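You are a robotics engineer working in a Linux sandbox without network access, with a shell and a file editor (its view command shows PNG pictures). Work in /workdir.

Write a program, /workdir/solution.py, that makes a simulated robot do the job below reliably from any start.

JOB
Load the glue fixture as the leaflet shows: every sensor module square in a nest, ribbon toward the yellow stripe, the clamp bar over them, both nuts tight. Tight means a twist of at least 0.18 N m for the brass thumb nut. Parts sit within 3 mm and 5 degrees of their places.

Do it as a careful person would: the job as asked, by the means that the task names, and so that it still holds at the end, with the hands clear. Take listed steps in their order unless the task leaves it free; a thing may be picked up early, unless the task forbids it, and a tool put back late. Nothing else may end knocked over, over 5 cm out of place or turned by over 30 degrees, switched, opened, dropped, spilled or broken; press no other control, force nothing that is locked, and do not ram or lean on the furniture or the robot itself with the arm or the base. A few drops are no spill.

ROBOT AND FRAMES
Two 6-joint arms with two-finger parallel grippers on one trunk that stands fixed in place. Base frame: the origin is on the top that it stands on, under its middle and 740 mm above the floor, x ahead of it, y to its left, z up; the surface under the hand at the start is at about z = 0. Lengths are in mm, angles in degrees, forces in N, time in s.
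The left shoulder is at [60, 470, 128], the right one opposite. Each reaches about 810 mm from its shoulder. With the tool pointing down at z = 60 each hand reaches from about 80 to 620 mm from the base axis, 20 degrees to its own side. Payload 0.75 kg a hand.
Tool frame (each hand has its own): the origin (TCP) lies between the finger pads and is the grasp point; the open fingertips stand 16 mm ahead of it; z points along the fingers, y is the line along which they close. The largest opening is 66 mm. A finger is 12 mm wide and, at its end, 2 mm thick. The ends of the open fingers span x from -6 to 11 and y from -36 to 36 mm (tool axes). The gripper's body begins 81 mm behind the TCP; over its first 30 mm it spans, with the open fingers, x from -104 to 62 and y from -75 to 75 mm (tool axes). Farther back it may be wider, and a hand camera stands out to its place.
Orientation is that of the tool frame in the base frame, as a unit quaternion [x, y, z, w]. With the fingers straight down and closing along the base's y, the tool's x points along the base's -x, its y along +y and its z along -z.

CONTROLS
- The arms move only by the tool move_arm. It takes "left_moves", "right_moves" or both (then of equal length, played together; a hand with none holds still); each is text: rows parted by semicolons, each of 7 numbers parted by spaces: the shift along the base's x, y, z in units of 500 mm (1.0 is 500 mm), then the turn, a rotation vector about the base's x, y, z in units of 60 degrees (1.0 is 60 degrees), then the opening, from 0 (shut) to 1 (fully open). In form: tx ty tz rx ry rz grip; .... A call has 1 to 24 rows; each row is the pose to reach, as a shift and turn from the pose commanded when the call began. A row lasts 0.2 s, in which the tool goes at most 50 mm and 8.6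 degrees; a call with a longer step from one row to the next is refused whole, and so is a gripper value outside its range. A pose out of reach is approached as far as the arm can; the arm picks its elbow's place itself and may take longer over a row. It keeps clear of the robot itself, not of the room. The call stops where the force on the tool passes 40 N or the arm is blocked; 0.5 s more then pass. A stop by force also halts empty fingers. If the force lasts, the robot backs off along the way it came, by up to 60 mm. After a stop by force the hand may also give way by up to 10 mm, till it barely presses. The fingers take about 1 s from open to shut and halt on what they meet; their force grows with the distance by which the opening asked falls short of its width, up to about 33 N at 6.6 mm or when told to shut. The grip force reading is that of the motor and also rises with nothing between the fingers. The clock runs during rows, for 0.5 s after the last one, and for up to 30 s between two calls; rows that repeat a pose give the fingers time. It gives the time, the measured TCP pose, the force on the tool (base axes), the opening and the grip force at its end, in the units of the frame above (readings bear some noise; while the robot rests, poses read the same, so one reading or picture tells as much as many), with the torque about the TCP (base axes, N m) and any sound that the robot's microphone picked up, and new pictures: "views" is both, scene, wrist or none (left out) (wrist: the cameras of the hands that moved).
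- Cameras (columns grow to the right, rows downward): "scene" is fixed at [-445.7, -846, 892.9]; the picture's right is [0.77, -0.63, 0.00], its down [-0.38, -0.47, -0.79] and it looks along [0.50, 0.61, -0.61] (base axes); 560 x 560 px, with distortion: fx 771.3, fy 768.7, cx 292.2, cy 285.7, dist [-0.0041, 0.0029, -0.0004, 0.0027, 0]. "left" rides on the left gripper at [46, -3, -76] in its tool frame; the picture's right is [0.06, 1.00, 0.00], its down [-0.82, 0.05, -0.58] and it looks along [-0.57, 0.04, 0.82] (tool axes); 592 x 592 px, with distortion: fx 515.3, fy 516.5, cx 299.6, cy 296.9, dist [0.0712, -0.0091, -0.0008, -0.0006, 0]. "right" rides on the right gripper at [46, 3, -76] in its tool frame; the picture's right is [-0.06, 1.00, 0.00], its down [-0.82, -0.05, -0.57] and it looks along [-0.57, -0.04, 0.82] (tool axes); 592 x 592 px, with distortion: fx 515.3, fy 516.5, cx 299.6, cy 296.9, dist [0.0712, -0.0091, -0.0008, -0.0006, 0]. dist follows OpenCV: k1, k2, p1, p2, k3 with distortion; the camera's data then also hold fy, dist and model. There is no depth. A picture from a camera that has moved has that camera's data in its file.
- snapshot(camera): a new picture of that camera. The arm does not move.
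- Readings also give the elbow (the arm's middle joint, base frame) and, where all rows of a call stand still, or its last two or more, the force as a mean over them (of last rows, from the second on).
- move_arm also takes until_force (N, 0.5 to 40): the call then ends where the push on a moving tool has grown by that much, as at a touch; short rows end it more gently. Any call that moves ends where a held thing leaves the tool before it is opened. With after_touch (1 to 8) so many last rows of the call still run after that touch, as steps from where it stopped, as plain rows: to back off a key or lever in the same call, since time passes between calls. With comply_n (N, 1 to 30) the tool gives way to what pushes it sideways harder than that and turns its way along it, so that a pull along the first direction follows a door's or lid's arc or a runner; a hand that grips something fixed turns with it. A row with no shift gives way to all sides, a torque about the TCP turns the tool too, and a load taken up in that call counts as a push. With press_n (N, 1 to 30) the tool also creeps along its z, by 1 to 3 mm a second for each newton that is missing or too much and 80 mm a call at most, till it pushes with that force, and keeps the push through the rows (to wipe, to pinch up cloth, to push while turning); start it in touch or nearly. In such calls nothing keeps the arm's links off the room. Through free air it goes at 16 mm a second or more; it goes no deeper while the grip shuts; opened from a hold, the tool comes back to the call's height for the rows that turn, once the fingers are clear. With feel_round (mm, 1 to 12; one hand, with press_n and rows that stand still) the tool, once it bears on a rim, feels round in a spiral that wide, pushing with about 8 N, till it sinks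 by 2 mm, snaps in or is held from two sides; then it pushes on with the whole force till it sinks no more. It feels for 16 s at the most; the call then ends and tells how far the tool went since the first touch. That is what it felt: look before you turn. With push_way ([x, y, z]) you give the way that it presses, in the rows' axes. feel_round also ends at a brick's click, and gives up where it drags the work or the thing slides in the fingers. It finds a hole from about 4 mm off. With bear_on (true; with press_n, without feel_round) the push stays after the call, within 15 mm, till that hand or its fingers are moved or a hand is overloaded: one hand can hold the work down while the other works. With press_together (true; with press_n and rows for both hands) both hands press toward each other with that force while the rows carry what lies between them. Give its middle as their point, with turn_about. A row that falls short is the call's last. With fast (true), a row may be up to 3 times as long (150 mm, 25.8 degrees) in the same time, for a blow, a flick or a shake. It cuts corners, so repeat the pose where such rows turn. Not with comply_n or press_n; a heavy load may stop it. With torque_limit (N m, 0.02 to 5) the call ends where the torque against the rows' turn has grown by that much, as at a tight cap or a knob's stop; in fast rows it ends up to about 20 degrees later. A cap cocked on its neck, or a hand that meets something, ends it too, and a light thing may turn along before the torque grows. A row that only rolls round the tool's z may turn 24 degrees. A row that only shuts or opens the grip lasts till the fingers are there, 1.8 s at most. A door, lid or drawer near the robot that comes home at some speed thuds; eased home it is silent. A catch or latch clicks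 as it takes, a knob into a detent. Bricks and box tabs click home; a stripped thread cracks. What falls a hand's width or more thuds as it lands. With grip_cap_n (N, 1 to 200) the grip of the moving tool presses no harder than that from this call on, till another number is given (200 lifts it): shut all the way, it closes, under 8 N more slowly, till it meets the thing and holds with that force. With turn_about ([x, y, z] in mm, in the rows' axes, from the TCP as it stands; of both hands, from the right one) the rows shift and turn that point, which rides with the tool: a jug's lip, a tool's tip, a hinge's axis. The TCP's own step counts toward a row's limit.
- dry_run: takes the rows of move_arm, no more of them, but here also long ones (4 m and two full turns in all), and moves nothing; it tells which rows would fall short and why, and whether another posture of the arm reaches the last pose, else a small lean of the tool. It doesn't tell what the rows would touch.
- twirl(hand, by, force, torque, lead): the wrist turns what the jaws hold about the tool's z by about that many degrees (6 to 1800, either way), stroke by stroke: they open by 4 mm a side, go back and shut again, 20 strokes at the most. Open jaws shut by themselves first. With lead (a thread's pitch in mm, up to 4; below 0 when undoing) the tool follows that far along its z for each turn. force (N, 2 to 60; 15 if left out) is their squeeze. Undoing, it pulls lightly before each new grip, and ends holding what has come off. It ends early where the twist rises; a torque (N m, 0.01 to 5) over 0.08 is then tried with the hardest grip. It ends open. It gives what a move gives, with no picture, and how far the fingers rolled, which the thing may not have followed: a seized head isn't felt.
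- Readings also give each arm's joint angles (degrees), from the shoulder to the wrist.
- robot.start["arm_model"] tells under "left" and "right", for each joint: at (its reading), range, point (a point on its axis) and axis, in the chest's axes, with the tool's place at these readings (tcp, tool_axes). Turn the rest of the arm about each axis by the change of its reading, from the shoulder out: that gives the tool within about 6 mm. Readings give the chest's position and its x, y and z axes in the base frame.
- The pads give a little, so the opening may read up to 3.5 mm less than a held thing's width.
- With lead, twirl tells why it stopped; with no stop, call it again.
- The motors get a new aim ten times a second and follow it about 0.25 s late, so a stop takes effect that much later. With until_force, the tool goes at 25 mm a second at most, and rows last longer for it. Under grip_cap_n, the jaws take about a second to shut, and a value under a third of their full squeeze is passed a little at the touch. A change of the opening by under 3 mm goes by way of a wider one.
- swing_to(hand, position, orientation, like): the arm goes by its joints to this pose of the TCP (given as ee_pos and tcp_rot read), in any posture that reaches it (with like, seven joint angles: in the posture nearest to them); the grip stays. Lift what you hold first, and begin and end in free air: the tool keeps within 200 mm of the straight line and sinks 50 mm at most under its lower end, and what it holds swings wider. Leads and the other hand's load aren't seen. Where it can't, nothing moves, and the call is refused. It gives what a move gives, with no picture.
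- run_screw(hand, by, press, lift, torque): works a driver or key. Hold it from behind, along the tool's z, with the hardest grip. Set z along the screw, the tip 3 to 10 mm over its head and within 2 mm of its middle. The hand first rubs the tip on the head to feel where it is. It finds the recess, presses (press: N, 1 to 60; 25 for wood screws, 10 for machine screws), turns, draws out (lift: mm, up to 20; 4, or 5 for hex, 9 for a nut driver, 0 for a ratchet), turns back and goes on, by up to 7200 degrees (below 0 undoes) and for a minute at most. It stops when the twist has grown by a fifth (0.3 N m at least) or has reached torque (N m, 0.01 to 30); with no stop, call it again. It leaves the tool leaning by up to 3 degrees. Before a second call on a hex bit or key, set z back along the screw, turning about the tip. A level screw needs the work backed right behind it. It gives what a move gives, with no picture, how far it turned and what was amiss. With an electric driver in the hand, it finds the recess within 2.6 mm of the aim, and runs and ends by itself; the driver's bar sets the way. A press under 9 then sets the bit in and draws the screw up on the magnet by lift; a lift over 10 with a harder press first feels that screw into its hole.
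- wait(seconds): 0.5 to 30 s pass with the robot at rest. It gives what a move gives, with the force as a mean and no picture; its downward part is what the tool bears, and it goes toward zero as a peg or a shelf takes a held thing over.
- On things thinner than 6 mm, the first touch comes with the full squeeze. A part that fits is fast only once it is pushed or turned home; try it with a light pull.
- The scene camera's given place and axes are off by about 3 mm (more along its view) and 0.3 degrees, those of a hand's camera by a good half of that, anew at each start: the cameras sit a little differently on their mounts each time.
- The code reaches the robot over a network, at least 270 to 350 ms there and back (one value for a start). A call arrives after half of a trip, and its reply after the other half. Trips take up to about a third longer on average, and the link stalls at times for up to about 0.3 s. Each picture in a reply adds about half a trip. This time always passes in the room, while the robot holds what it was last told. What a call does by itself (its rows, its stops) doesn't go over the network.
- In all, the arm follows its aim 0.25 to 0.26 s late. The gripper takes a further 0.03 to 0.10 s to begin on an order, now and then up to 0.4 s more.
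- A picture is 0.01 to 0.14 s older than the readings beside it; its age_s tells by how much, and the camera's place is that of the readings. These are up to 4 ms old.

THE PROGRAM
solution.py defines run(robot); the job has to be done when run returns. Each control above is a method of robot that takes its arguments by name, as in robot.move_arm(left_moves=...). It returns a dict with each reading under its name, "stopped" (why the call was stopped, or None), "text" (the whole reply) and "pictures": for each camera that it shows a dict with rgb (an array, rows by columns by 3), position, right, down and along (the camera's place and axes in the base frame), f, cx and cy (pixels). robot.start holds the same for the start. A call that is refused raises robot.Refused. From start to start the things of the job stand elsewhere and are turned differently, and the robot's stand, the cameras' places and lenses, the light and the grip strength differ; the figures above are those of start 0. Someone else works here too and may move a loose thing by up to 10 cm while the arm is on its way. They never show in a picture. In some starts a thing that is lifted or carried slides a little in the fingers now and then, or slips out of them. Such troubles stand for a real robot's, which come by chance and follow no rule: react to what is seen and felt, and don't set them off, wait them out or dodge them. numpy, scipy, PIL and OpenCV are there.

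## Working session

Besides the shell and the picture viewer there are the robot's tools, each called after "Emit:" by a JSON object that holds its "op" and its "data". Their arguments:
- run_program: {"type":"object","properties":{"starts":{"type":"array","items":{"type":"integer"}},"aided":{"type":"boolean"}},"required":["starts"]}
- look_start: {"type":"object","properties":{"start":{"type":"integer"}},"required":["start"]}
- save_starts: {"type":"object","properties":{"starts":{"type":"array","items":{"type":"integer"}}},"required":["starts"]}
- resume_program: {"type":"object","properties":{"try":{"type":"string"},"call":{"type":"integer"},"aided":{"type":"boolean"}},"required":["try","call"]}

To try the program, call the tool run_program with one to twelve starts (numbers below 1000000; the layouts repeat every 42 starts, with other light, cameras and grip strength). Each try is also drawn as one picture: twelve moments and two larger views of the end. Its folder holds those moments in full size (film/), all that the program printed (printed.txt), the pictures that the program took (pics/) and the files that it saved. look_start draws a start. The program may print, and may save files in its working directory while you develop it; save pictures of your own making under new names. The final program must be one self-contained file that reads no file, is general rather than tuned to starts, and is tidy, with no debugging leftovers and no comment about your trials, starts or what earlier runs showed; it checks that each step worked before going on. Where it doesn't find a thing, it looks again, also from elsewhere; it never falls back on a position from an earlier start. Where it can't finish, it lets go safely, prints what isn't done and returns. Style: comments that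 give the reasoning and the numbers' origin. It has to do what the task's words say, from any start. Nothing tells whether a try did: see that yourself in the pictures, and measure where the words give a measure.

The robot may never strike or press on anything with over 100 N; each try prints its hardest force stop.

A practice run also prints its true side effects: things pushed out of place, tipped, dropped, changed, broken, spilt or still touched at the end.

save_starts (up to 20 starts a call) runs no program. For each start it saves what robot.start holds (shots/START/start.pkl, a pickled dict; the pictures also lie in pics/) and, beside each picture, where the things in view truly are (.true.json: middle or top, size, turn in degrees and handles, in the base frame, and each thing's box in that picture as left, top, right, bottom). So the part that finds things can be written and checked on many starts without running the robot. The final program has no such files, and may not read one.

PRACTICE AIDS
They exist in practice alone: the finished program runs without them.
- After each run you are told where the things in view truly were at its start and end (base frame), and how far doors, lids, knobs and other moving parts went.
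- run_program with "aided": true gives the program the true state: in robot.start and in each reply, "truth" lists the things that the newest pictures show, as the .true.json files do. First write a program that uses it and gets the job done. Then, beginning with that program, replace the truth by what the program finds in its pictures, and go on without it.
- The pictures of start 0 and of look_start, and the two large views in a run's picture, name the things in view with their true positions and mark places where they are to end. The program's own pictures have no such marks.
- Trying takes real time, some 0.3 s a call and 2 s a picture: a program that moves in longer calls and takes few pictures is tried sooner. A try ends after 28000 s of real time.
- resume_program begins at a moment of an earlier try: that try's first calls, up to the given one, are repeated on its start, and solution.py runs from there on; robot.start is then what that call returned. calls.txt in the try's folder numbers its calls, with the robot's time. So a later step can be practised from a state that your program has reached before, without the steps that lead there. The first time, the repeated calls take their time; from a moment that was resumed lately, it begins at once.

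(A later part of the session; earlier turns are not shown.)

```bash
cd /workdir; cat src/25_models.py src/30_fitting.py
```

```text
# The dimensions below were measured from camera pictures of the parts, to about 0.2 mm.
# Fixture frame: origin under the plate's middle, x toward the yellow stripe, y along the row of nests.
NEST_YS, NEST_FLOOR, RIM_TOP = (75, 25, -25, -75), 16.0, 20.3
STUD_YS, COLLAR_TOP, STUD_TOP = (118, -118), 28.0, 44.0
BAR_THICK, NUT_WIDTH = 8.0, 25.5


def fixture_shape():
    pieces = [("steel side", box(-47.4, 47.4, -137.3, 137.3, 0, 11.3)),
              ("steel", box(-47.4, 47.4, -137.3, 137.3, 11.3, 12.1)),
              ("mat", box(-24.85, 24.85, -99.85, 99.85, 12.1, NEST_FLOOR)),
              ("stripe", box(29.1, 44.9, -99.85, 99.85, 12.1, 12.3))]
    # A rim's section (outward, up): a low wall with a flared lead-in.
    section = [(0, NEST_FLOOR), (0, 18.7), (1.9, RIM_TOP), (2.87, 19.45), (2, NEST_FLOOR)]
    for y in NEST_YS:
        for s in (-1, 1):
            pieces.append(("rim", [(s * (17.8 + o), y + e * 14.4, z) for o, z in section for e in (-1, 1)]))
            pieces.append(("rim", [(e * 20.5, y + s * (11.8 + o), z) for o, z in section for e in (-1, 1)]))
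    for y in STUD_YS:
        pieces += [("steel side", lathe(0, y, [(7.9, 12.1), (7.9, COLLAR_TOP - 0.6)])),
                   ("steel", lathe(0, y, [(7.9, COLLAR_TOP - 0.6), (7.3, COLLAR_TOP)])),
                   ("steel", lathe(0, y, [(3, COLLAR_TOP), (3, STUD_TOP - 0.7), (2.3, STUD_TOP)], 12))]
    return Shape(pieces)


def module_shape():
    """Origin under the middle, x toward the ribbon: a seated module has the fixture's axes."""
    def ring(a, b, z):
        return [(i * x, j * y, z) for x, y in ((a, b - 0.6), (a - 0.6, b)) for i in (-1, 1) for j in (-1, 1)]
    return Shape([("board", box(-16.9, 16.9, -10.9, 10.9, 0, 2.9)),
                  ("housing", ring(16.25, 10.15, 2.9) + ring(16.25, 10.15, 10.8) + ring(15.75, 9.65, 11.3)),
                  ("board", box(-15.2, -5.6, -9, -0.75, 11.3, 11.6)),
                  ("housing", lathe(3.5, 0, [(8.1, 11.3), (8.1, 16.4)])),
                  ("lens", lathe(3.5, 0, [(7.3, 16.4), (5, 17.5)])),
                  ("lens", lathe(3.5, 0, [(5, 17.5), (5, 25.6)])),
                  ("chip", box(12.35, 15.9, -1, 6.8, 11.3, 12.3)),
                  ("plug", box(13.35, 14.9, 0.4, 5.5, 12.3, 13.5)),
                  ("ribbon", [(x + t, y, z) for x, z in ((13, 13.5), (10, 27)) for t in (0, 0.5) for y in (1, 4.6)])])


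def bar_shape():
    """Origin under the middle, x toward the yellow edge: the fitted bar has the fixture's axes."""
    ys = [-129.8] + [y + s * 9.8 for y in NEST_YS[::-1] for s in (-1, 1)] + [129.8]
    pieces = [("stripe", box(18.2, 22.9, -100, 100, BAR_THICK, BAR_THICK + 0.1))]
    for material, z0, z1 in (("bar side", 0, BAR_THICK - 0.3), ("bar", BAR_THICK - 0.3, BAR_THICK)):
        pieces += [(material, box(-22.9, -5.9, -129.8, 129.8, z0, z1)),
                   (material, box(17.1, 22.9, -129.8, 129.8, z0, z1))]
        pieces += [(material, box(-5.9, 17.1, a, b, z0, z1)) for a, b in zip(ys[::2], ys[1::2])]
    pieces += [("bar side", lathe(0, y, [(3.6, BAR_THICK), (3.6, BAR_THICK + 0.05)], 12)) for y in STUD_YS]
    return Shape(pieces)


def nut_shape():
    """Origin under the boss that the knurled disc stands on."""
    return Shape([("brass", lathe(0, 0, [(7, 0), (7, 5)], 12)),
                  ("brass", lathe(0, 0, [(12, 5), (12.75, 5.7), (12.75, 14.3), (12, 15)], 24))])


def leaflet_shape():
    """An A3 card that leans back by 27 degrees; origin under the middle of its lower edge, x toward its back."""
    return Shape([("paper", [(x, y, z) for x, z in ((0, 0), (135, 265), (193, 0)) for y in (-210, 210)])])


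def stand_shape():
    """The robot's own trunk (foot, block and backward leaning pole) and the bases of its arms, in the base frame."""
    pieces = [lathe(0, 0, [(48, 0), (48, 45)], 12), lathe(0, 0, [(34, 45), (34, 105)], 12),
              lathe(0, 0, [(24, 105)], 12) + lathe(-135, 0, [(24, 500)], 12)]
    for y in (470, -470):
        pieces += [lathe(60, y, [(105, 0), (105, 18)], 12), lathe(60, y, [(72, 18), (56, 80), (56, 150)], 12)]
    return Shape([("finger", points) for points in pieces])


TIP_Z, TIP_X = 15.7, 3.5  # the middle of the fingertips' edge, in the tool's frame


def finger_shape(opening):
    section = [(8.5, 0, TIP_Z), (-1.5, 0, TIP_Z), (8.5, 1.6, TIP_Z), (-1.5, 1.6, TIP_Z),
               (-24.8, 6.3, -50), (22, 6.3, -50), (23, 25, -50), (-24.8, 25, -50)]
    return Shape([("finger", [(x, s * (opening / 2 + y), z) for x, y, z in section]) for s in (-1, 1)])


@functools.lru_cache(64)
def hand_balls(opening):
    """The hand as balls (x, y, z, radius) in the tool's frame: points on the fingers, closest near their tips."""
    balls = [(TIP_X - 5 * t + a * (5 + 18.5 * t), s * (opening / 2 + y), TIP_Z - 65.7 * t, 0)
             for t in np.linspace(0, 1, 11) ** 1.7 for y in (6.3 * t, 1.6 + 23.4 * t)
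             for a in np.linspace(-1, 1, 5) for s in (-1, 1)]
    for s in (-1, 1):  # the fingers' carriages and their rail
        balls += [(0, s * (opening / 2 + 20), -76, 26), (0, s * 24, -105, 36), (0, s * 20, -145, 34)]
    # The housing that stands out on one side, the camera on the other, and the wrist.
    return np.array(balls + [(-80, 0, -110, 32), (-50, 0, -115, 28), (46, 0, -88, 18), (0, 0, -200, 42)])


# ---------------------------------------------------------------- fitting a shape to a picture


class Outline:
    """The points where a shape at pose T (in the camera) should show a change of colour in the picture."""

    def __init__(self, picture, shape, T, others=(), spacing=4.0):
        e, eye = shape.edges, np.r_[inv(T)[:3, 3], 1]
        e = e[(e[:, 6:10] @ eye > 0) != (e[:, 10:14] @ eye > 0)]  # one face seen, the other not
        a, b = apply(T, e[:, :3]), apply(T, e[:, 3:6])
        length = np.linalg.norm(unit(a) - unit(b), axis=1) * picture.f
        count = np.where(length > 1, np.ceil(length / spacing), 0).astype(int)
        ids = np.repeat(np.arange(len(e)), count)
        share = (np.arange(len(ids)) - np.repeat(np.cumsum(count) - count, count) + 0.5) / count[ids]
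        e = e[ids]
        points = e[:, :3] + share[:, None] * (e[:, 3:6] - e[:, :3])
        seen = apply(T, points)
        keep = (seen[:, 2] > 20) & picture.inside(picture.project(seen), 3)
        e, points, seen = e[keep], points[keep], seen[keep]
        pixels, piece = picture.project(seen), e[:, 14].astype(int)
        along = unit(picture.project(apply(T, points + 0.1 * unit(e[:, 3:6] - e[:, :3]))) - pixels)
        normal = np.c_[along[:, 1], -along[:, 0]]
        middle = picture.project(apply(T, points + 0.1 * unit(shape.spheres[piece, :3] - points)))
        normal *= -np.sign(((middle - pixels) * normal).sum(1))[:, None]  # outward from the piece
        keep = np.zeros(len(points), bool)
        contrast = np.zeros((len(points), 3))
        if len(points):
            # Keep a point only if its piece is in sight just inside it and something else shows just outside.
            rays = picture.rays(np.vstack([pixels - 1.2 * normal, pixels + 1.2 * normal]))
            inner, outer = cast([(shape, T), *others], rays)[1].reshape(2, -1)
            depth = cast([(shape, T), *others], picture.rays(pixels + 0.3 * normal))[0]
            contrast = picture.palette[outer] - picture.palette[inner]
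            keep = ((inner == shape.material[piece]) & (depth > np.linalg.norm(seen, axis=1) - 0.8)
                    & (np.linalg.norm(contrast, axis=1) > 0.25))
        self.points, self.pixels, self.normal = points[keep], pixels[keep], normal[keep]
        self.contrast, self.piece = contrast[keep], piece[keep]

    def __len__(self):
        return len(self.points)

    def response(self, picture, steps):
        """How well the picture shows each point's change of colour at these steps along its normal (about 0 to 1)."""
        along = np.c_[self.normal[:, 1], -self.normal[:, 0]]
        places = self.pixels[:, None] + self.normal[:, None] * np.r_[steps[0] - 1, steps, steps[-1] + 1][:, None]
        colour = sum(picture.sample(places + k * along[:, None]) for k in (-1, 0, 1)) / 3
        level = cv2.blur(colour, (7, 1)) + 8
        change = colour[:, 2:] - colour[:, :-2]
        way = unit(self.contrast)[:, None]
        relative = change / level[:, 1:-1]
        fitting = (relative * way).sum(2)
        fitting -= 0.5 * np.linalg.norm(relative - fitting[..., None] * way, axis=2)
        # The peak's place is read from the plain change, which unlike the relative one is not drawn to the dark side.
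        return fitting / (0.5 * np.linalg.norm(self.contrast, axis=1)[:, None]), (change * way).sum(2)

    def search(self, picture, reach):
        """The offset along each normal to the best matching edge, and that match's weight."""
        steps = np.arange(-reach - 1, reach + 2.0)
        match, change = self.response(picture, steps)
        peak = (change[:, 1:-1] >= change[:, :-2]) & (change[:, 1:-1] > change[:, 2:])
        worth = np.clip(match[:, 1:-1], 0, 0.7) * peak * np.exp(-0.5 * (steps[1:-1] / (0.8 * reach)) ** 2)
        rows, k = np.arange(len(self)), worth.argmax(1) + 1
        before, at, after = change[rows, k - 1], change[rows, k], change[rows, k + 1]
        offset = steps[k] + np.clip(0.5 * (before - after) / np.minimum(before - 2 * at + after, -1e-6), -0.5, 0.5)
        return offset, np.clip((match[rows, k] - 0.08) / 0.35, 0, 1) * (worth.max(1) > 0)


class Fit:
    """A fitted pose T in the camera, the share of the outline found there, and the pose's covariance."""

    other_way_up = False

    def __init__(self, T, share=0.0, count=0, covariance=None):
        self.T, self.share, self.count = T, share, count
        self.worth = share * np.sqrt(count)
        self.covariance = np.eye(6) * 1e4 if covariance is None else covariance


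def fit(picture, shape, T, others=(), prior=None, spread=(30, 30, 30, 10, 10, 10), reaches=(10, 7, 5, 3, 3, 2)):
    """Moves a shape from T till its outline lies on the picture's edges.

    `spread` tells how far (mm, degrees, in the shape's own axes) it may lie from the pose `prior`.
    """
    prior = T if prior is None else prior
    pull = np.diag(1 / np.square(np.array(spread, float)))
    for reach in reaches:
        line = Outline(picture, shape, T, others)
        if len(line) < 12:
            return Fit(T)
        offset, weight = line.search(picture, reach)
        goal = ((line.pixels + line.normal * offset[:, None]) * line.normal).sum(1)

        def across(U):
            return (picture.project(apply(U, line.points)) * line.normal).sum(1)

        for scale in (reach, 0.6 * reach, 0.4 * reach):
            now = across(T)
            J = np.stack([across(T @ pose(d[:3], d[3:])) - now for d in 0.01 * np.eye(6)], 1) / 0.01
            miss = goal - now
            # Neighbouring points err alike, so each counts as a measurement good to 1.5 px only.
            w = weight / (1 + (miss / max(scale, 0.8)) ** 2) ** 2 / 1.5 ** 2
            away = inv(prior) @ T
            information = J.T @ (J * w[:, None]) + pull
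            step = np.linalg.solve(information, J.T @ (w * miss) - pull @ np.r_[away[:3, 3], turn_of(away)])
            T = T @ pose(step[:3], step[3:])
    # The shapes are good to 0.5 mm, which from close by is more than the edges' 1.5 px.
    found = (weight > 0.25) & (np.abs(goal - across(T)) < np.maximum(1.5, 0.5 * picture.f / apply(T, line.points)[:, 2]))
    return Fit(T, found.mean(), int(found.sum()), np.linalg.inv(information))


def rings(*circles):
    """Edges, as pairs of points, round level circles given as (radii by turns, height, number of corners)."""
    edges = []
    for radii, z, count in circles:
        a, r = np.arange(count + 1) * 2 * np.pi / count, np.resize(radii, count + 1)
        points = np.c_[r * np.cos(a), r * np.sin(a), np.full(count + 1, z)]
        edges.append(np.stack([points[:-1], points[1:]], 1))
    return np.vstack(edges)


# The nut's sharp edges: the bore's mouth and three rims with 24 teeth each; and the boss's end if it lies upside down.
TEETH = rings((3.35, 15, 16), ((12.3, 11.7), 15, 48), ((13, 12.35), 14.3, 48), ((13, 12.35), 5.7, 48))
BOSS = rings((7, 20, 24))
OVER = pose((0, 0, 20), (180, 0, 0))  # turns a nut over, its disc staying where it is


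def fit_teeth(picture, T, rough):
    """The pose of a nut seen from close by, `rough` mm about T. It mirrors its surroundings, so any edge counts.

    The share tells how far the best pose stands out from the others: about 1 for a nut, under 0.7 for none.
    """
    over = inv(T)[2, 3] < 10
    T = T @ OVER if over else T  # the face in sight is taken for the top
    middles, eye = TEETH.mean(1), inv(T)[:3, 3]
    teeth = TEETH[(middles[:, 2] > 10) | (((eye - middles) * unit(middles * (1, 1, 0))).sum(1) > 15)]
    top, sight = T @ pose((0, 0, 15)), unit(eye - (0, 0, 15))
    slopes = [cv2.Sobel(picture.image, -1, dx, 1 - dx) / 8 for dx in (1, 0)]

    def varied(x):
        """x holds shifts in the top's plane and along the line of sight, and a turn; each unit is about a pixel."""
        return top @ pose(0.2 * np.r_[x[:2], 0] + x[2] * sight, x[3:]) @ pose((0, 0, -15))

    def strength(x, shifts=np.zeros((1, 2)), edges=teeth, summary=np.mean):
        a, b = np.moveaxis(picture.project(apply(varied(x), edges)), 1, 0)
        places = np.stack([a + t * (b - a) for t in (0.2, 0.5, 0.8)]).reshape(1, -1, 2) + shifts[:, None]
        gx, gy = (picture.sample(places, slope).reshape(len(shifts), 3, -1, 3).mean(1) for slope in slopes)
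        along = unit(b - a)
        return summary(np.sqrt(np.linalg.norm(gx * along[:, 1:] - gy * along[:, :1], axis=2)), 1)

    def grid(half, step):
        line = np.arange(-half, half + step, step) * picture.f / top[2, 3]
        return np.stack(np.meshgrid(line, line), -1).reshape(-1, 2)

    shifts = grid(rough, 0.3)
    starts = [np.array([0, 0, depth, 0, 0, yaw]) for depth in np.linspace(-rough, rough, 3) * 0.7 for yaw in range(0, 15, 3)]
    coarse = np.array([strength(x, shifts) for x in starts])
    found = []
    for k in np.argsort(-coarse.max(1))[:3]:
        ray = inv(top)[:3, :3] @ picture.rays(picture.project(top[:3, 3]) + shifts[coarse[k].argmax()])[0]
        start = starts[k] + np.r_[(inv(top)[:2, 3] - ray[:2] * inv(top)[2, 3] / ray[2]) / 0.2, 0, 0, 0, 0]
        simplex = start + 1.5 * np.vstack([np.zeros(6), np.eye(6)])
        found.append(minimize(lambda x: -strength(x)[0], start, method="Nelder-Mead",
                              options={"initial_simplex": simplex, "xatol": 0.1, "fatol": 1e-3}))
    best = min(found, key=lambda result: result.fun)
    U = varied(best.x) @ flat(0, 0, 0, -yaw_of(inv(T) @ varied(best.x)))
    seen = Fit(U @ OVER if over else U, -0.55 * (best.fun / np.median(strength(best.x, grid(6, 1))) + 1), len(teeth))
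    # Where the boss's edge would be, a plain top shows a fifth of the teeth's strength, and a boss over half of it.
    seen.other_way_up = (strength(best.x, edges=BOSS, summary=np.median)[0] > -0.35 * best.fun) != over
    return seen
```

```bash
cd /workdir; cat src/35_kinematics.py src/40_arm.py
```

```text
# ---------------------------------------------------------------- kinematics
# Joints: waist, shoulder, elbow, forearm roll, wrist pitch, wrist roll. Lengths and ranges are those of
# robot.start["arm_model"]. `side` is +1 for the left arm and -1 for the right, its mirror image.
SHOULDER = np.array([60.0, 470.0, 128.0])
UPPER_ARM, FOREARM, HAND = (59.55, 0.0, 300.0), 300.0, 200.0
JOINT_LOW = np.array([-175, -104, 2, -175, -105, -175.0])
JOINT_HIGH = np.array([175, 70, 178, 175, 126, 175.0])
DOWN = pose(turn=(0, 180, 0))  # fingers down, closing along y, the camera on the -x side
FLANGE = pose(turn=(0, 90, 0))  # from the wrist's axes to the tool's


def about(axis, angle, shift=(0, 0, 0)):
    c, s = np.cos(np.radians(angle)), np.sin(np.radians(angle))
    i, j = (axis + 1) % 3, (axis + 2) % 3
    T = np.eye(4)
    T[i, i], T[i, j], T[j, i], T[j, j] = c, -s, s, c
    T[:3, 3] = shift
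    return T


def elbow_frame(side, q):
    return about(2, -side * q[0], SHOULDER * (1, side, 1)) @ about(1, q[1]) @ about(1, q[2] - 90, UPPER_ARM)


def forward(side, q):
    wrist = about(0, -side * q[3], (FOREARM, 0, 0)) @ about(1, q[4]) @ about(0, -side * q[5])
    return elbow_frame(side, q) @ wrist @ about(1, 90, (HAND, 0, 0))


def inverse(side, T):
    """The joint angles (elbow up, wrist bent down) for a tool pose, or None where the arm is too short."""
    x, y, z = T[:3, 3] - HAND * T[:3, 2] - SHOULDER * (1, side, 1)
    upper, bend = norm(UPPER_ARM), np.degrees(np.arctan2(UPPER_ARM[0], UPPER_ARM[2]))
    cosine = (x * x + y * y + z * z - upper ** 2 - FOREARM ** 2) / (2 * upper * FOREARM)
    if abs(cosine) >= 1:
        return None
    fold = np.arccos(cosine)
    lean = np.arctan2(np.hypot(x, y), z) - np.arctan2(FOREARM * np.sin(fold), upper + FOREARM * cosine)
    q = [-side * np.degrees(np.arctan2(y, x)), np.degrees(lean) - bend, np.degrees(fold) + bend]
    R = elbow_frame(side, q)[:3, :3].T @ T[:3, :3] @ FLANGE[:3, :3].T
    a, b, c = np.degrees([np.arctan2(R[1, 0], -R[2, 0]), np.arccos(np.clip(R[0, 0], -1, 1)),
                          np.arctan2(R[0, 1], R[0, 2])])
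    return np.array(q + [-side * a, b, -side * c])


def outward_of(side, T):
    """The level line from the arm's shoulder to a pose."""
    return (T[:3, 3] - SHOULDER * (1, side, 1)) * (1, 1, 0)


def difference(A, B):
    """Shift and turn, in base axes, from pose B to pose A."""
    return np.r_[A[:3, 3] - B[:3, 3], turn_of(A @ inv(B))]


def jacobian(side, q, frame=np.eye(4)):
    """How a frame on the tool shifts and turns per degree of each joint."""
    here = forward(side, q) @ frame
    return np.stack([difference(forward(side, q + step) @ frame, here) / 0.01 for step in 0.01 * np.eye(6)], 1)


def reach(side, T, margin=6.0):
    """As inverse, but None also where a joint would come within `margin` degrees of its end or the elbow of straight."""
    q = inverse(side, T)
    fine = q is not None and (q > JOINT_LOW + margin).all() and (q < JOINT_HIGH - margin).all()
    return q if fine and q[2] > 22 + 2 * margin and q[4] > 5 else None


# ---------------------------------------------------------------- arms
FULL_OPENING = 66.0
ROW_SHIFT, ROW_TURN = 36.0, 6.5  # three quarters of what a row may do
SLOW = 0.06  # the pace of fine moves, 2 mm a row: a jerk would scatter the joints over their dead bands


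class Trouble(Exception):
    """A step did not work; the caller looks again and tries anew."""


def sag(q):
    """By how many degrees the arm's weight bends each joint. This and `friction` are fitted to their lag in free air."""
    upper, fore = np.sin(np.radians([q[1] + 11, q[1] + q[2]]))  # the links' levers
    return np.array([0, 0.94 * upper + 0.6 * fore, 0.45 * fore, 0, 0, 0])


def friction(q):
    """Half of each joint's dead band, which widens with its load; a tenth is left off, so that moves end short."""
    return 0.9 * (np.array([0.17, 0.16, 0.26, 0.12, 0.1, 0.13]) + np.array([0, 0.57, 0.29, 0, 0, 0]) * np.abs(sag(q)))


def rows_between(A, B):
    d = difference(B, A)
    return max(norm(d[:3]) / ROW_SHIFT, norm(d[3:]) / ROW_TURN)


def subdivided(path, step):
    """The joint angles along a path after its first point, no joint changing by more than `step` at a time."""
    return [a + t * (b - a) for a, b in zip(path, path[1:])
            for t in np.linspace(0, 1, int(np.abs(b - a).max() / step) + 2)[1:]]


class Arm:
    """One arm. `joints` and `tool` tell where it truly is: its readings plus the offsets found with the camera."""

    def __init__(self, robot, name):
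        self.robot, self.name, self.side = robot, name, 1 if name == "left" else -1
        self.offsets = np.zeros(6)
        self.lead = np.zeros(6)  # how far the command stands ahead of the joints, their sag left aside
        self.push = np.zeros(6)  # the part of that lead which presses on something
        self.facing = DOWN  # the commanded orientation: the sum of all turns since the start, when it is straight down
        self.opening = FULL_OPENING
        self.load = None  # the thing in the fingers, with its pose in the tool's frame
        self.gripped = 0.0  # the opening with which they took it
        self.bench = np.array(COLOURS["table"], float)
        self.note(robot.start)
        # The camera sits a little differently on its mount than it is given, so find the fingers in its picture.
        picture = Picture(robot.start["pictures"][name])
        given = inv(forward(self.side, self.read)) @ picture.pose
        fingers = fit(picture, finger_shape(self.width), inv(given), spread=(2, 2, 2, 0.2, 0.2, 0.2),
                      reaches=(25, 15, 8, 4, 3, 2))
        self.mount = inv(fingers.T) if fingers.share > 0.4 else given

    def note(self, reply):
        # The third of the seven angles is a dummy. They are rounded to 0.1 degree; the tool's place is finer.
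        q = np.delete(reply[self.name + "_joint angles"], 2)
        rest = reply[self.name + "_ee_pos"] - forward(self.side, q)[:3, 3]
        self.read, self.width = q + np.linalg.pinv(jacobian(self.side, q)[:3]) @ rest, reply[self.name + "_width"]
        self.borne = reply[self.name + "_wrist_force"][2]
        self.torque = -forward(self.side, q)[:3, 2] @ reply[self.name + "_moment"]  # against a clockwise turn
        return reply

    @property
    def joints(self):
        return self.read + self.offsets

    @property
    def tool(self):
        return forward(self.side, self.joints)

    @property
    def twist(self):
        """The last joint's angle, counted clockwise."""
        return -self.side * self.read[5]

    @property
    def aim(self):
        """Where the tool would go if what it presses on gave way."""
        return forward(self.side, self.joints + self.push)

    def rows(self, moves):
        rows = np.c_[np.array(moves) / np.repeat((500, 60), 3), np.full(len(moves), self.opening / FULL_OPENING)]
        return {self.name + "_moves": ";".join(" ".join(f"{v:.5f}" for v in row) for row in rows)}

    def moves(self, commands):
        """Joint commands (as read, the lead included) as shifts and turns from the last command."""
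        origin, *poses = [forward(self.side, q - sag(q)) for q in [self.read + self.lead, *commands]]
        return [difference(T, origin) for T in poses]

    def allowed(self, T):
        """Asks the robot, which keeps a margin of its own from the arm's base, whether it would go to a pose near it."""
        outward = unit(outward_of(self.side, T))
        ends = [inverse(self.side, moved(T, *(out * outward + (0, 0, up)))) for out, up in ((130, 80), (-3, -3))]
        if any(q is None for q in ends):
            return False
        path = np.vstack([np.linspace(self.joints, ends[0], 12), np.linspace(*ends, 8)]) - self.offsets
        short = self.robot.dry_run(**self.rows(self.moves(path))).get(self.name + " hand would fall short") or ""
        return str(len(path)) not in short.split("(")[0].replace(",", " ").split()

    def play(self, moves, **options):
        """Sends rows of shifts and turns. A stop puts the command where the tool is, so the sag becomes a lead."""
        try:
            reply = self.note(self.robot.move_arm(**self.rows(moves), **options))
        except self.robot.Refused as refusal:
            raise Trouble(f"the {self.name} arm refused a move ({refusal})") from None
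        self.facing = pose(turn=moves[-1][3:]) @ self.facing
        stopped = reply["stopped"] or "out of reach" in reply["text"] and "out of reach"
        if stopped:
            self.facing, self.lead, self.push = forward(self.side, self.read), sag(self.read), np.zeros(6)
            if "torque_limit" not in options or "torque" not in stopped:
                raise Trouble(f"the {self.name} arm was stopped ({stopped})")
        return reply

    def send(self, commands, **options):
        reply = self.play(self.moves(commands), **options)
        self.lead = commands[-1] - self.read
        return reply

    def check_load(self):
        """A module that slides out of the tips is caught by its lens, which only the opening shows."""
        if self.load and abs(self.width - self.gripped) > 3:
            self.gripped = self.width
            raise Trouble(f"the {self.load.kind.name} has slipped in the fingers")

    def roll(self, angle, step=20, **options):
        """Turns the last joint alone, clockwise as seen from behind, and tells whether a twist stopped it.

        The axis is the commanded one: about the sagging tool's own axis the other joints would have to move too.
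        """
        calls = int(abs(angle) / step / 23) + 1
        for _ in range(calls):
            turns, before = np.linspace(0, angle / calls, int(abs(angle) / calls / step) + 2)[1:], self.read
            if self.play([np.r_[0, 0, 0, turn * self.facing[:3, 2]] for turn in turns], **options)["stopped"]:
                return True
            self.lead[:5] += (before - self.read)[:5]
        return False

    def relax(self):
        """Takes the command back to the joints. Nothing moves, but the arm neither presses nor creeps any more."""
        self.send([self.read + share * self.lead for share in (0.67, 0.33, 0)])
        self.lead, self.push = np.zeros((2, 6))

    def follow(self, path, touching=False, pace=1.0):
        """Moves through true joint angles, each joint's command leading by its friction.

        In touch, the way that was not gone is kept as the push. In free air it is forgotten, so that the next move
        corrects it.
        """
        before, commands, last, way = self.read, [self.read + self.lead], self.joints + self.push, np.zeros(6)
        for q in subdivided([last, *path], 2.0):
            moving = np.abs(q - last) > np.maximum(0.05, friction(q) / 5)
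            way, last = np.where(moving, np.sign(q - last), way), np.where(moving, q, last)
            commands.append(q - self.offsets + np.where(way, way * friction(q), self.lead - self.push))
        poses = [forward(self.side, q) for q in commands]
        length = np.cumsum([0] + [rows_between(a, b) + 1e-6 for a, b in zip(poses, poses[1:])]) / pace
        # Start and end gently: a row covers a third of the usual way, the next two thirds.
        count = int(np.ceil(length[-1] + 2 * min(length[-1], 1)))
        steps = np.minimum(np.minimum(np.arange(1, count + 1), np.arange(count, 0, -1)), 3)
        marks = np.cumsum(steps) / steps.sum() * length[-1]
        commands = np.array([np.interp(marks, length, column) for column in np.transpose(commands)]).T
        for part in np.array_split(commands, np.ceil(count / 22)):
            self.send(part)
            self.check_load()
        self.push = (path[-1] - self.joints) * touching
        # A joint that has slid stands at the edge of its dead band, wherever it has come to rest.
        band, slid = friction(self.read), way * (self.read - before) > 0.15
        self.lead = self.push + np.where(slid, way * band, np.clip(self.lead - self.push, -band, band))
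        if self.borne > 26:  # friction and a light push read up to 19 N; the arm gives by 1 mm for each 1.5 to 2 N
            self.play([(0, 0, rise, 0, 0, 0) for rise in (5, 10, 15)])
            self.lead, self.push = np.zeros((2, 6))
            raise Trouble(f"the {self.name} hand has met something on its way down")

    def line(self, T):
        """The joint angles along the straight way to a tool pose."""
        here = self.aim
        d = difference(T, here)
        count = int(3 * rows_between(here, T)) + 1
        path = [reach(self.side, pose(here[:3, 3] + t * d[:3], t * d[3:]) @ pose(turn=turn_of(here)), 0)
                for t in np.arange(1, count + 1) / count]
        if any(q is None for q in path):
            raise Trouble(f"the {self.name} arm cannot go straight to {T[:3, 3].round()}")
        return path

    def move(self, T, **options):
        self.follow(self.line(T), **options)

    def settle(self, T):
        """Comes to a pose from above, so that the shoulder, which has by far the most friction, need not turn back."""
        for k in range(5):
            miss = difference(T, self.tool)
            aside = k < 2 and (norm(miss[:2]) > 2.5 or norm(miss[3:]) > 1.5)
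            if aside or not -8 < miss[2] < 1.5:
                self.move(moved(T, z=4), pace=2 * SLOW)
            elif miss[2] < -1.2:
                self.move(moved(self.tool, z=miss[2] + 0.3), pace=SLOW)
        self.nudge(T)

    def nudge(self, T, touching=False):
        """Takes out a small miss sideways and in yaw with the wrist alone; the waist slips in steps of over 1 mm."""
        tips, wanted = pose((0, 0, TIP_Z)), [0, 1, 5]
        if not touching:
            self.relax()
        for _ in range(1 if touching else 4):
            miss = difference(T @ tips, self.tool @ tips)[wanted]
            if norm(miss * (1, 1, 2)) < (0.35 if self.load else 0.9):  # open fingers have room to spare
                break
            step = np.linalg.solve(jacobian(self.side, self.joints, tips)[wanted, 3:], miss)
            self.follow([self.joints + self.push + np.r_[0, 0, 0, step]], touching, SLOW / 2)

    def hold(self, **options):
        """One row that stands still."""
        before = self.read
        reply = self.send([self.read + self.lead], **options)
        self.push = (self.push + before - self.read) * self.push.any()
        return reply

    def set_opening(self, opening):
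        self.opening = float(np.clip(opening, 0, FULL_OPENING))
        self.hold()

    def look(self):
        return View(self, self.hold(views="wrist")["pictures"][self.name])
```

```bash
cd /workdir; cat src/45_views.py src/50_scene.py
```

```text
# ---------------------------------------------------------------- finding things by their colours
LIGHT, DARK, YELLOW, BLUE, GREEN = range(5)


def ramp(x, zero, one):
    return np.clip((x - zero) / (one - zero), 0, 1)


class View(Picture):
    """A hand camera's picture. Its place follows the arm's offsets, also those found after it was taken."""

    def __init__(self, arm, data):
        super().__init__(data)
        self.arm, self.read = arm, arm.read
        self.fingers = (finger_shape(arm.width), inv(arm.mount))
        # The green bench top gives the white balance. Its excess of green is the same in warm and in cold light.
        r, g, b = np.moveaxis(np.log(self.image + 4), 2, 0)
        bench = (np.abs(2 * g - r - b - 0.39) < 0.13) & (np.abs(r - b) < 0.45) & (g > np.log(60))
        if bench.mean() > 0.08:
            arm.bench = np.median(self.image[bench], axis=0)
        r, g, b = np.moveaxis(np.log(self.image * (COLOURS["table"] / arm.bench) + 4), 2, 0)
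        level = np.exp((r + g + b) / 3) / np.mean(COLOURS["table"])
        yellow, blue = ramp(r - b, 0.15, 0.35) * ramp(level, 0.35, 0.5), ramp(b - r, 0.3, 0.45)
        dark = ramp(level, 0.85, 0.65) * np.maximum(ramp(g - r, 0.2, 0.12), ramp(level, 0.55, 0.4))
        green = ramp(g - r, 0.1, 0.18) * (1 - blue) * (1 - dark)
        light = ramp(level, 0.75, 0.95) * (1 - np.maximum(np.maximum(yellow, blue), green))
        self.kinds = [(255 * kind).astype(np.uint8) for kind in (light, dark * (1 - yellow) * (1 - blue), yellow, blue, green)]
        grid = np.stack(np.meshgrid(np.arange(2, self.width, 4), np.arange(2, self.height, 4)), -1)
        covered = np.isfinite(cast([self.fingers], self.rays(grid))[0]).reshape(grid.shape[:2])
        covered = cv2.dilate(covered.astype(np.uint8), np.ones((3, 3)))
        self.clear = 1 - cv2.resize(covered, (self.width, self.height)).astype(np.float32)

    def hues(self):
        """This view with its hues stressed over its brightness, which misleads where brass glints or a shadow falls."""
        def stressed(colours):
            logs = np.log(colours + 6)
            return 2 * logs - 1.55 * logs.mean(-1, keepdims=True) + 2.5

        view = copy.copy(self)
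        view.image = np.exp(stressed(self.image * (COLOURS["table"] / self.arm.bench))).astype(np.float32)
        view.palette = stressed(np.exp(self.palette))
        return view

    def camera_at(self, offsets):
        return forward(self.arm.side, self.read + offsets) @ self.arm.mount

    @property
    def camera(self):
        return self.camera_at(self.arm.offsets)

    def pixels(self, points):
        return self.project(apply(inv(self.camera), points))

    def on_table(self, pixels):
        """The x and y at which the rays of these pixels meet the table."""
        eye, rays = self.camera[:3, 3], self.rays(pixels) @ self.camera[:3, :3].T
        return eye[:2] - eye[2] * rays[:, :2] / np.minimum(rays[:, 2:], -1e-3)

    def from_above(self, corner, size, cell, z):
        """The kinds of colour and the visible part of a level patch at height z, as maps indexed [x, y]."""
        x, y = np.meshgrid(*(corner[k] + cell * np.arange(size[k]) for k in (0, 1)), indexing="ij")
        pixels = self.pixels(np.dstack([x, y, np.full_like(x, z)]))
        seen = self.sample(pixels, self.clear) * self.inside(pixels).astype(np.float32)
        return np.dstack([self.sample(pixels, kind) * seen / 255 for kind in self.kinds]), seen


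def rect(x, y, half_x, half_y, middle_x=0):
    return (np.abs(x - middle_x) < half_x) & (np.abs(y) < half_y)


# A pattern lists regions of a thing's top view as (kind of colour, whether it should be there, region).
def fixture_pattern(x, y):
    return [(LIGHT, True, rect(x, y, 46, 136) & ~rect(x, y, 38, 101, 12)), (DARK, True, rect(x, y, 24, 99)),
            (YELLOW, True, rect(x, y, 8, 99, 37)), (LIGHT, False, rect(x, y, 62, 152) & ~rect(x, y, 51, 141))]


def module_pattern(x, y):
    lens = np.hypot(x, y) < 8
    return [(LIGHT, True, rect(x, y, 16, 10) & ~lens), (DARK, True, lens),
            (LIGHT, False, rect(x, y, 24, 18) & ~rect(x, y, 18, 12))]


def flank_pattern(x, y):
    """A module that lies on its side shows its housing as a light strip."""
    return [(LIGHT, True, rect(x, y, 14, 3)), (LIGHT, False, rect(x, y, 26, 16) & ~rect(x, y, 19, 8))]


def bar_pattern(x, y):
    return [(DARK, True, rect(x, y, 22, 129) & ~rect(x, y, 16, 100, 9)), (YELLOW, True, rect(x, y, 3, 100, 20.3)),
            (DARK, False, rect(x, y, 36, 143) & ~rect(x, y, 27, 134))]


def nut_pattern(x, y):
    r = np.hypot(x, y)
    return [(YELLOW, True, (r > 4) & (r < 12)), (YELLOW, False, (r > 17) & (r < 22))]


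def tray_pattern(x, y):
    return [(BLUE, True, rect(x, y, 43, 98)), (BLUE, False, rect(x, y, 58, 113) & ~rect(x, y, 47, 102))]


def leaflet_pattern(x, y):
    """Only the foot of the card, since its upper part lies elsewhere in each view."""
    return [(LIGHT, True, rect(x, y, 15, 205, 17)), (GREEN, True, rect(x, y, 15, 205, -17)),
            (GREEN, True, rect(x, y, 12, 240, 10) & (np.abs(y) > 214))]


class Kind:
    """A kind of thing: its shape and its pattern, which lies at height `top` and is sought on a grid of `cell` mm."""

    def __init__(self, name, shape, pattern=None, top=0, cell=5, yaws=()):
        self.name, self.shape, self.top, self.cell, self.yaws = name, shape, top, cell, yaws
        self.radius = np.hypot(*shape.corners[:, :2].T).max()
        self.low, self.high = shape.corners.min(0), shape.corners.max(0)
        line = cell * np.arange(-(self.radius + 20) // cell + 1, (self.radius + 20) // cell + 1)
        x, y = np.meshgrid(line, line, indexing="ij")
        self.masks = [[(kind, there, (mask / mask.sum()).astype(np.float32))
                       for kind, there, mask in pattern(x * c + y * s, y * c - x * s)]
                      for c, s in zip(np.cos(np.radians(yaws)), np.sin(np.radians(yaws)))]

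    def lying(self, T, tip):
        """The pose of such a thing at the place of T, but tipped by this turn, with its lowest corner at that height."""
        corners = apply(pose(turn=tip), self.shape.corners)
        return T @ pose(np.r_[-(corners.min(0) + corners.max(0))[:2] / 2, -corners[:, 2].min()], tip)

    def spot(self, views, most, least=0.1):
        """The poses on the table in which the pattern matches best, the best first."""
        corners = np.vstack([view.on_table([(u, v) for u in (0, view.width) for v in (0, view.height)]) for view in views])
        low, high = np.clip((corners.min(0) - self.radius / 2, corners.max(0) + self.radius / 2), *BENCH)
        size = ((high - low) // self.cell).astype(int) + 1
        kinds, seen = map(sum, zip(*(view.from_above(low, size, self.cell, self.top) for view in views)))
        kinds, seen = kinds / np.maximum(seen, 1e-3)[..., None], np.minimum(seen, 1)
        best, yaw = np.zeros((2, *seen.shape))
        for angle, regions in zip(self.yaws, self.masks):
            # What no view shows counts as a poor match, but not as a contradiction.
            score = np.prod([0.3 + cv2.filter2D(((kinds[..., kind] if there else 1 - kinds[..., kind]) - 0.3) * seen,
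                                                -1, mask, borderType=cv2.BORDER_CONSTANT)
                             for kind, there, mask in regions], axis=0)
            best, yaw = np.maximum(score, best), np.where(score > best, angle, yaw)
        found = []
        while len(found) < most and best.max() > least:
            i, j = np.unravel_index(best.argmax(), best.shape)
            found.append(flat(*(low + self.cell * np.array([i, j])), 0, yaw[i, j]))
            cv2.circle(best, (int(j), int(i)), int(max(20, self.radius / 2) / self.cell), 0, -1)
        return found


BENCH = np.array([[-150.0, -750.0], [650.0, 750.0]])  # all that a hand can reach
FIXTURE = Kind("fixture", fixture_shape(), fixture_pattern, 14, 5, np.arange(0, 360, 5))
MODULE = Kind("sensor module", module_shape(), module_pattern, 12, 2, np.arange(0, 180, 15))
FLANK = Kind("fallen module", MODULE.shape, flank_pattern, 16, 2, np.arange(0, 180, 15))
BAR = Kind("clamp bar", bar_shape(), bar_pattern, 8, 3, np.arange(0, 360, 3))
NUT = Kind("thumb nut", nut_shape(), nut_pattern, 13, 2, np.zeros(1))
TRAY = Kind("tray", Shape([("tray", box(-45, 45, -100, 100, 0, 8))]), tray_pattern, 8, 3, np.arange(0, 180, 3))
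LEAFLET = Kind("leaflet", leaflet_shape(), leaflet_pattern, 0, 4, np.arange(-90, 90, 2))
STAND = Kind("robot's stand", stand_shape())

# How much each kind of colour (light, dark, yellow, blue, green) speaks for a material of a module or a nut.
EVIDENCE = np.zeros((len(COLOURS) + 1, 5), np.float32)
EVIDENCE[[MATERIAL[name] for name in ("housing", "lens", "board", "plug", "brass")]] = [
    (1, -0.3, -1, -1, -1), (-0.7, 0.7, 0, -1, -1), (-0.7, 0.2, 0, -1, 0.3), (0, 0, 0, 4, 0), (-0.7, -0.3, 1, -1, -1)]


def match(view, kind, T, tips, slide=12, half=34):
    """Draws a part near T as this view would show it, tipped and turned every way, and slides each drawing to match.

    Returns (evidence, share of the evidence possible, pose), the best first.
    """
    middle, z = T[:2, 3], T[2, 3] + kind.top
    kinds, _ = view.from_above(middle - half - slide, [2 * (half + slide) + 1] * 2, 1, z)
    x, y = np.meshgrid(*(m + np.arange(-half, half + 1) for m in middle), indexing="ij")
    eye = inv(view.camera)
    rays = unit(apply(eye, np.c_[x.ravel(), y.ravel(), np.full(x.size, z)]))
    found = []
    for U in (kind.lying(level(T) @ flat(0, 0, 0, yaw), tip) for tip in tips for yaw in range(0, 360, 10)):
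        piece = kind.shape.cast(eye @ U, rays)[1].reshape(x.shape)
        drawn = EVIDENCE[np.where(piece < 0, -1, kind.shape.material[piece])]
        score = sum(cv2.matchTemplate(kinds[..., k].copy(), drawn[..., k].copy(), cv2.TM_CCORR) for k in range(5))
        shift = np.array(np.unravel_index(score.argmax(), score.shape)) - slide
        found.append((score.max(), score.max() / max(drawn.max(2).sum(), 1), moved(U, *shift)))
    return sorted(found, key=lambda entry: -entry[0])


# ---------------------------------------------------------------- what lies where


class Thing:
    """A thing at pose T. `worth` tells how good a sight that rests on; `placed`, that it is where it belongs."""

    def __init__(self, kind, T, worth=0.0):
        self.kind, self.T, self.worth, self.placed = kind, T, worth, False

    @property
    def place(self):
        return self.T[:3, 3]

    @property
    def corners(self):
        return apply(self.T, self.kind.shape.corners)

    @property
    def top(self):
        return self.corners[:, 2].max()


class Calibration:
    """A Kalman filter for both arms' joint offsets and the fixture's x, y and yaw, fed with sights of the fixture.

    The offsets drift with the posture and the load, so the newest sight rules where the hand is working.
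    """

    def __init__(self, arms, fixture):
        self.arms, self.fixture = arms, fixture
        self.covariance = np.diag(np.r_[np.full(12, 2.0), 100, 100, 20] ** 2)
        self.postures = {}

    def update(self, view, seen):
        arm, k = view.arm, 6 * self.arms.index(view.arm)
        own = slice(k, k + 6)
        travel = norm((view.read - self.postures.get(arm, view.read))[:5])
        self.postures[arm] = view.read
        self.covariance[own, own] += np.eye(6) * (0.06 ** 2 + (0.004 * travel) ** 2)
        prior = np.r_[self.arms[0].offsets, self.arms[1].offsets, self.fixture.place[:2], yaw_of(self.fixture.T)]
        noise = seen.covariance + np.diag(np.repeat((0.15, 0.05), 3) ** 2)

        def miss(x):
            away = inv(view.camera_at(x[own]) @ seen.T) @ flat(x[12], x[13], 0, x[14])
            return np.r_[away[:3, 3], turn_of(away)]

        x = prior
        for _ in range(3):
            H = np.stack([miss(x + d) - miss(x) for d in 0.01 * np.eye(15)], 1) / 0.01
            gain = self.covariance @ H.T @ np.linalg.inv(H @ self.covariance @ H.T + noise)
            x = prior - gain @ (miss(x) + H @ (prior - x))
        self.covariance -= gain @ H @ self.covariance
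        self.arms[0].offsets, self.arms[1].offsets, self.fixture.T = x[:6], x[6:12], flat(x[12], x[13], 0, x[14])


# A fit counts as a sight of the thing from this share and number of outline points on. Look-alikes (a nest's rim,
# the trunk's foot, a bar that is matched one window off) stay below.
CONVINCING = {FIXTURE: (0.6, 150), MODULE: (0.5, 25), BAR: (0.62, 100), NUT: (0.8, 18)}
# How a dropped part may come to lie, as turns from upright; a fit finds its way from 15 degrees off.
TIPS = {MODULE: [(s * a, 0, 0) for a in (90, 115, 140) for s in (1, -1)] + [(0, a, 0) for a in (90, -90, 135, -135, 180)],
        NUT: [(0, a, 0) for a in (40, 90)],
        BAR: [(a, b, 0) for a in (0, 9, -9) for b in (0, 22, -22, 45, -45)]}


def convincing(kind, seen, expected=False):
    """Where the thing is known to have been, no look-alike is to be feared and less will do."""
    return seen.share > CONVINCING[kind][0] * (0.8 if expected else 1) and seen.count >= CONVINCING[kind][1]


class Scene:
    """What is known of the bench: the fixture, the leaflet, the tray and the parts that are not in a hand."""

    def __init__(self, arms):
        self.arms, self.things = arms, [Thing(STAND, np.eye(4))]
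        self.fixture = self.calibration = None
        self.lost = []  # where parts that have gone missing were last known to be
        self.upset = False  # whether a part has fallen, so that parts may lie any way up

    def all(self, kind):
        return [thing for thing in self.things if thing.kind is kind]

    def loose(self, kind):
        return [thing for thing in self.all(kind) if not thing.placed]

    def lose(self, part):
        self.things.remove(part)
        self.lost.append(part.place)

    def on_fixture(self, point):
        x, y, _ = apply(inv(self.fixture.T), point)
        return abs(x) < 44 and abs(y) < 134

    def over_fixture(self, part):
        """Whether any of a part lies over the fixture's plate."""
        return any(self.on_fixture(point) for point in part.corners)

    def stud_tips(self):
        """The poses of a nut that has just been set on either stud."""
        return [self.fixture.T @ flat(0, y, STUD_TOP - 2.5) for y in STUD_YS]

    def on_stud(self, T):
        """Whether a nut at pose T has its bore over a stud."""
        x, y, z = apply(inv(self.fixture.T), T[:3, 3])
        return min(np.hypot(x, y - stud) for stud in STUD_YS) < 3 and COLLAR_TOP < z < STUD_TOP

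    def behind(self, view, leave_out=()):
        """The fingers, their load and the known things near the line of sight, as shapes in the camera."""
        eye, load = inv(view.camera), view.arm.load
        shapes = [(thing.kind.shape, eye @ thing.T) for thing in self.things
                  if thing not in leave_out and thing.kind is not STAND and view.inside(view.pixels(thing.place), -900)]
        if load and load not in leave_out:
            shapes.append((load.kind.shape, inv(view.arm.mount) @ load.T))
        return shapes + [view.fingers]

    def measure(self, view, kind, guesses, spread, leave_out=(), rough=6.0):
        """The best fit from these poses, which may be `rough` mm off."""
        guesses = [inv(view.camera) @ T for T in guesses]
        distance = norm(guesses[0][:3, 3])
        if kind is NUT and distance < 140 and abs(inv(guesses[0])[2, 3] - 10) > 0.45 * distance:  # a face is in sight
            fits = [fit_teeth(view, T, rough + 1.5) for T in guesses]
        else:
            picture, others = view.hues() if kind in (BAR, NUT) else view, self.behind(view, leave_out)
            reaches = np.geomspace(np.clip(rough * view.f / distance, 5, 24), 2, 6).round().astype(int)
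            fits = [fit(picture, kind.shape, T, others, spread=spread, reaches=reaches) for T in guesses]
        return max(fits, key=lambda seen: seen.worth)

    def find_fixture(self, views):
        """Finds the fixture in views whose cameras may still be some centimetres off, and calibrates the arms by it."""
        sights = [(view, self.measure(view, FIXTURE, [T], (30, 30, 30, 10, 10, 10), [self.fixture], 12))
                  for view in views for T in FIXTURE.spot([view], most=1, least=0.04)]
        for view, seen in sorted(sights, key=lambda sight: -sight[1].count):
            if seen.share > 0.75 and seen.count > 300:
                if self.fixture is None:
                    self.fixture = Thing(FIXTURE, level(view.camera @ seen.T))
                    self.calibration = Calibration(self.arms, self.fixture)
                    self.things.append(self.fixture)
                if abs(yaw_of(inv(self.fixture.T) @ view.camera @ seen.T)) < 20:
                    self.calibrate(view, seen)

    def calibrate(self, view, seen):
        before = self.fixture.T
        self.calibration.update(view, seen)
        for thing in self.things:
            if thing.placed:
                thing.T = self.fixture.T @ inv(before) @ thing.T

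    def locate_hand(self, view):
        """Sets the arm's offsets by the fixture, and tells whether this view shows enough of it."""
        seen = self.measure(view, FIXTURE, [self.fixture.T], (8, 8, 8, 3, 3, 3), [self.fixture], 4)
        if seen.share < 0.75:  # it may have caught on the wrong edges
            guesses = [moved(self.fixture.T, *shift) for shift in np.vstack([5 * np.eye(3), -5 * np.eye(3)])]
            wider = self.measure(view, FIXTURE, guesses, (8, 8, 8, 3, 3, 3), [self.fixture], 6)
            seen = wider if wider.share > seen.share + 0.05 else seen
        if convincing(FIXTURE, seen):
            self.calibrate(view, seen)
        return convincing(FIXTURE, seen)

    def find_bystanders(self, views):
        """The leaflet and the tray only have to be kept clear of, so their rough places will do."""
        for kind in (LEAFLET, TRAY):
            for T in kind.spot(views, most=1, least=0.3):
                self.things = [thing for thing in self.things if thing.kind is not kind] + [Thing(kind, T)]

    def sight_line(self, view, point, things):
        """Where the line of sight to a point meets one of these things, or None."""
        eye = inv(view.camera)
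        ray = unit(apply(eye, [point]))
        depth = cast([(thing.kind.shape, eye @ thing.T) for thing in things], ray)[0][0]
        return apply(view.camera, depth * ray[0]) if np.isfinite(depth) else None

    def fit_part(self, view, kind, T, leave_out, expected=False):
        """The part that lies near pose T as this view shows it, or None."""
        guesses, tilt = [T], 10 if self.on_fixture(T[:3, 3]) or tilt_of(T) > 5 else 2
        if kind is MODULE and tilt_of(T) < 25:
            # From afar a module is little more than a grey box, so its ribbon's end is told by trying both.
            (_, share, best), *others = match(view, kind, T, [(0, 0, 0)])
            if share < 0.4:
                return None
            guesses = [best, next(U for *_, U in others if abs(yaw_of(inv(U) @ best)) > 120)]
        spread = (20, 20, 5, tilt, tilt, 0.01 if kind is NUT else 20)
        seen = self.measure(view, kind, guesses, spread, leave_out, 3 if kind is MODULE else 6)
        seen = self.measure(view, kind, [view.camera @ seen.T], spread, leave_out, 2)
        if convincing(kind, seen, expected) and tilt_of(inv(T) @ view.camera @ seen.T) < 8 + 1.5 * tilt:
            return Thing(kind, view.camera @ (seen.T @ OVER if seen.other_way_up and self.upset else seen.T), seen.worth)

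    def fit_fallen(self, view, kind, T, leave_out):
        """As fit_part, for a part that may lie any way."""
        if kind is BAR:
            # It may lie on something, and be spotted a window or two off.
            rise = 20 * (view.camera - T)[:3, 3] / (view.camera - T)[2, 3]
            guesses = [moved(kind.lying(T, tip), *(k * rise)) for tip in TIPS[kind] for k in (0, 1)]
            for _ in range(2):
                T = view.camera @ self.measure(view, kind, guesses, (20, 20, 15, 10, 20, 20), leave_out, 10).T
                guesses = [T @ flat(0, along) for along in range(-100, 101, 25)]
            return self.fit_part(view, kind, T, leave_out, True)
        upright = self.fit_part(view, kind, T, leave_out, kind is NUT)
        best = sorted((match(view, kind, T, [tip])[0] for tip in TIPS[kind]), key=lambda entry: -entry[0])
        parts = [self.fit_part(view, kind, U, leave_out) for _, share, U in best[:5] if share > 0.4]
        # Of so many guesses one fits by chance, so it has to be clearly better than the plain one.
        parts = [part for part in parts if part and part.worth > (1.15 * upright.worth if upright else 4.5)]
        return max(parts, key=lambda part: part.worth, default=upright)

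    def candidates(self, view, kind):
        """Poses where the view may show such a part, leaving out those printed on the leaflet."""
        eye, fixed = view.camera[:3, 3], [thing for thing in self.things if thing.placed or thing is self.fixture]
        for T in kind.spot([view], 20):
            top = T[:3, 3] + (0, 0, kind.top)
            if self.sight_line(view, top, self.all(LEAFLET) + self.all(STAND)) is None:
                # The pattern was sought at table height; along the same line of sight it may lie on something.
                ground = self.sight_line(view, top, fixed)
                yield T if ground is None else moved(T, *((eye - top) * ground[2] / (eye - top)[2]))

    def detect(self, view, kind, fallen=False):
        """Adds the loose parts of this kind that the view shows, or betters the places of those already known."""
        for T in list(self.candidates(view, FLANK if fallen and kind is MODULE else kind))[:3 if kind is BAR else 6]:
            same = self.at(kind, T)
            if any(thing.placed or fallen for thing in same):
                continue
            part = (self.fit_fallen if fallen else self.fit_part)(view, kind, T, same)
            if part and kind is NUT:  # its distance is poorly seen, so one in line with a stud counts as standing on it
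                sight = unit(apply(part.T, (0, 0, 10)) - view.camera[:3, 3])
                part.T = next((U for U in self.stud_tips() if norm(np.cross(sight, U[:3, 3] - part.place)) < 6), part.T)
            same = self.at(kind, part.T) if part else []
            if part and all(part.worth > thing.worth and not thing.placed for thing in same):
                self.things = [thing for thing in self.things if thing not in same] + [part]

    def at(self, kind, T):
        """The known parts that a part at pose T would be the same as: two of them cannot lie that close."""
        return [thing for thing in self.all(kind) if norm((thing.place - T[:3, 3])[:2]) < min(kind.radius + 8, 90)]

    def gaps(self, balls, leave_out=(), limit=30.0):
        """The distance from these balls to each thing; that to the bystanders less the doubt about their places."""
        doubt = {LEAFLET: 12, TRAY: 2}
        return np.array([limit] + [thing.kind.shape.gap(thing.T, balls, limit + doubt.get(thing.kind, 0))
                                   - doubt.get(thing.kind, 0) for thing in self.things if thing not in leave_out])
```

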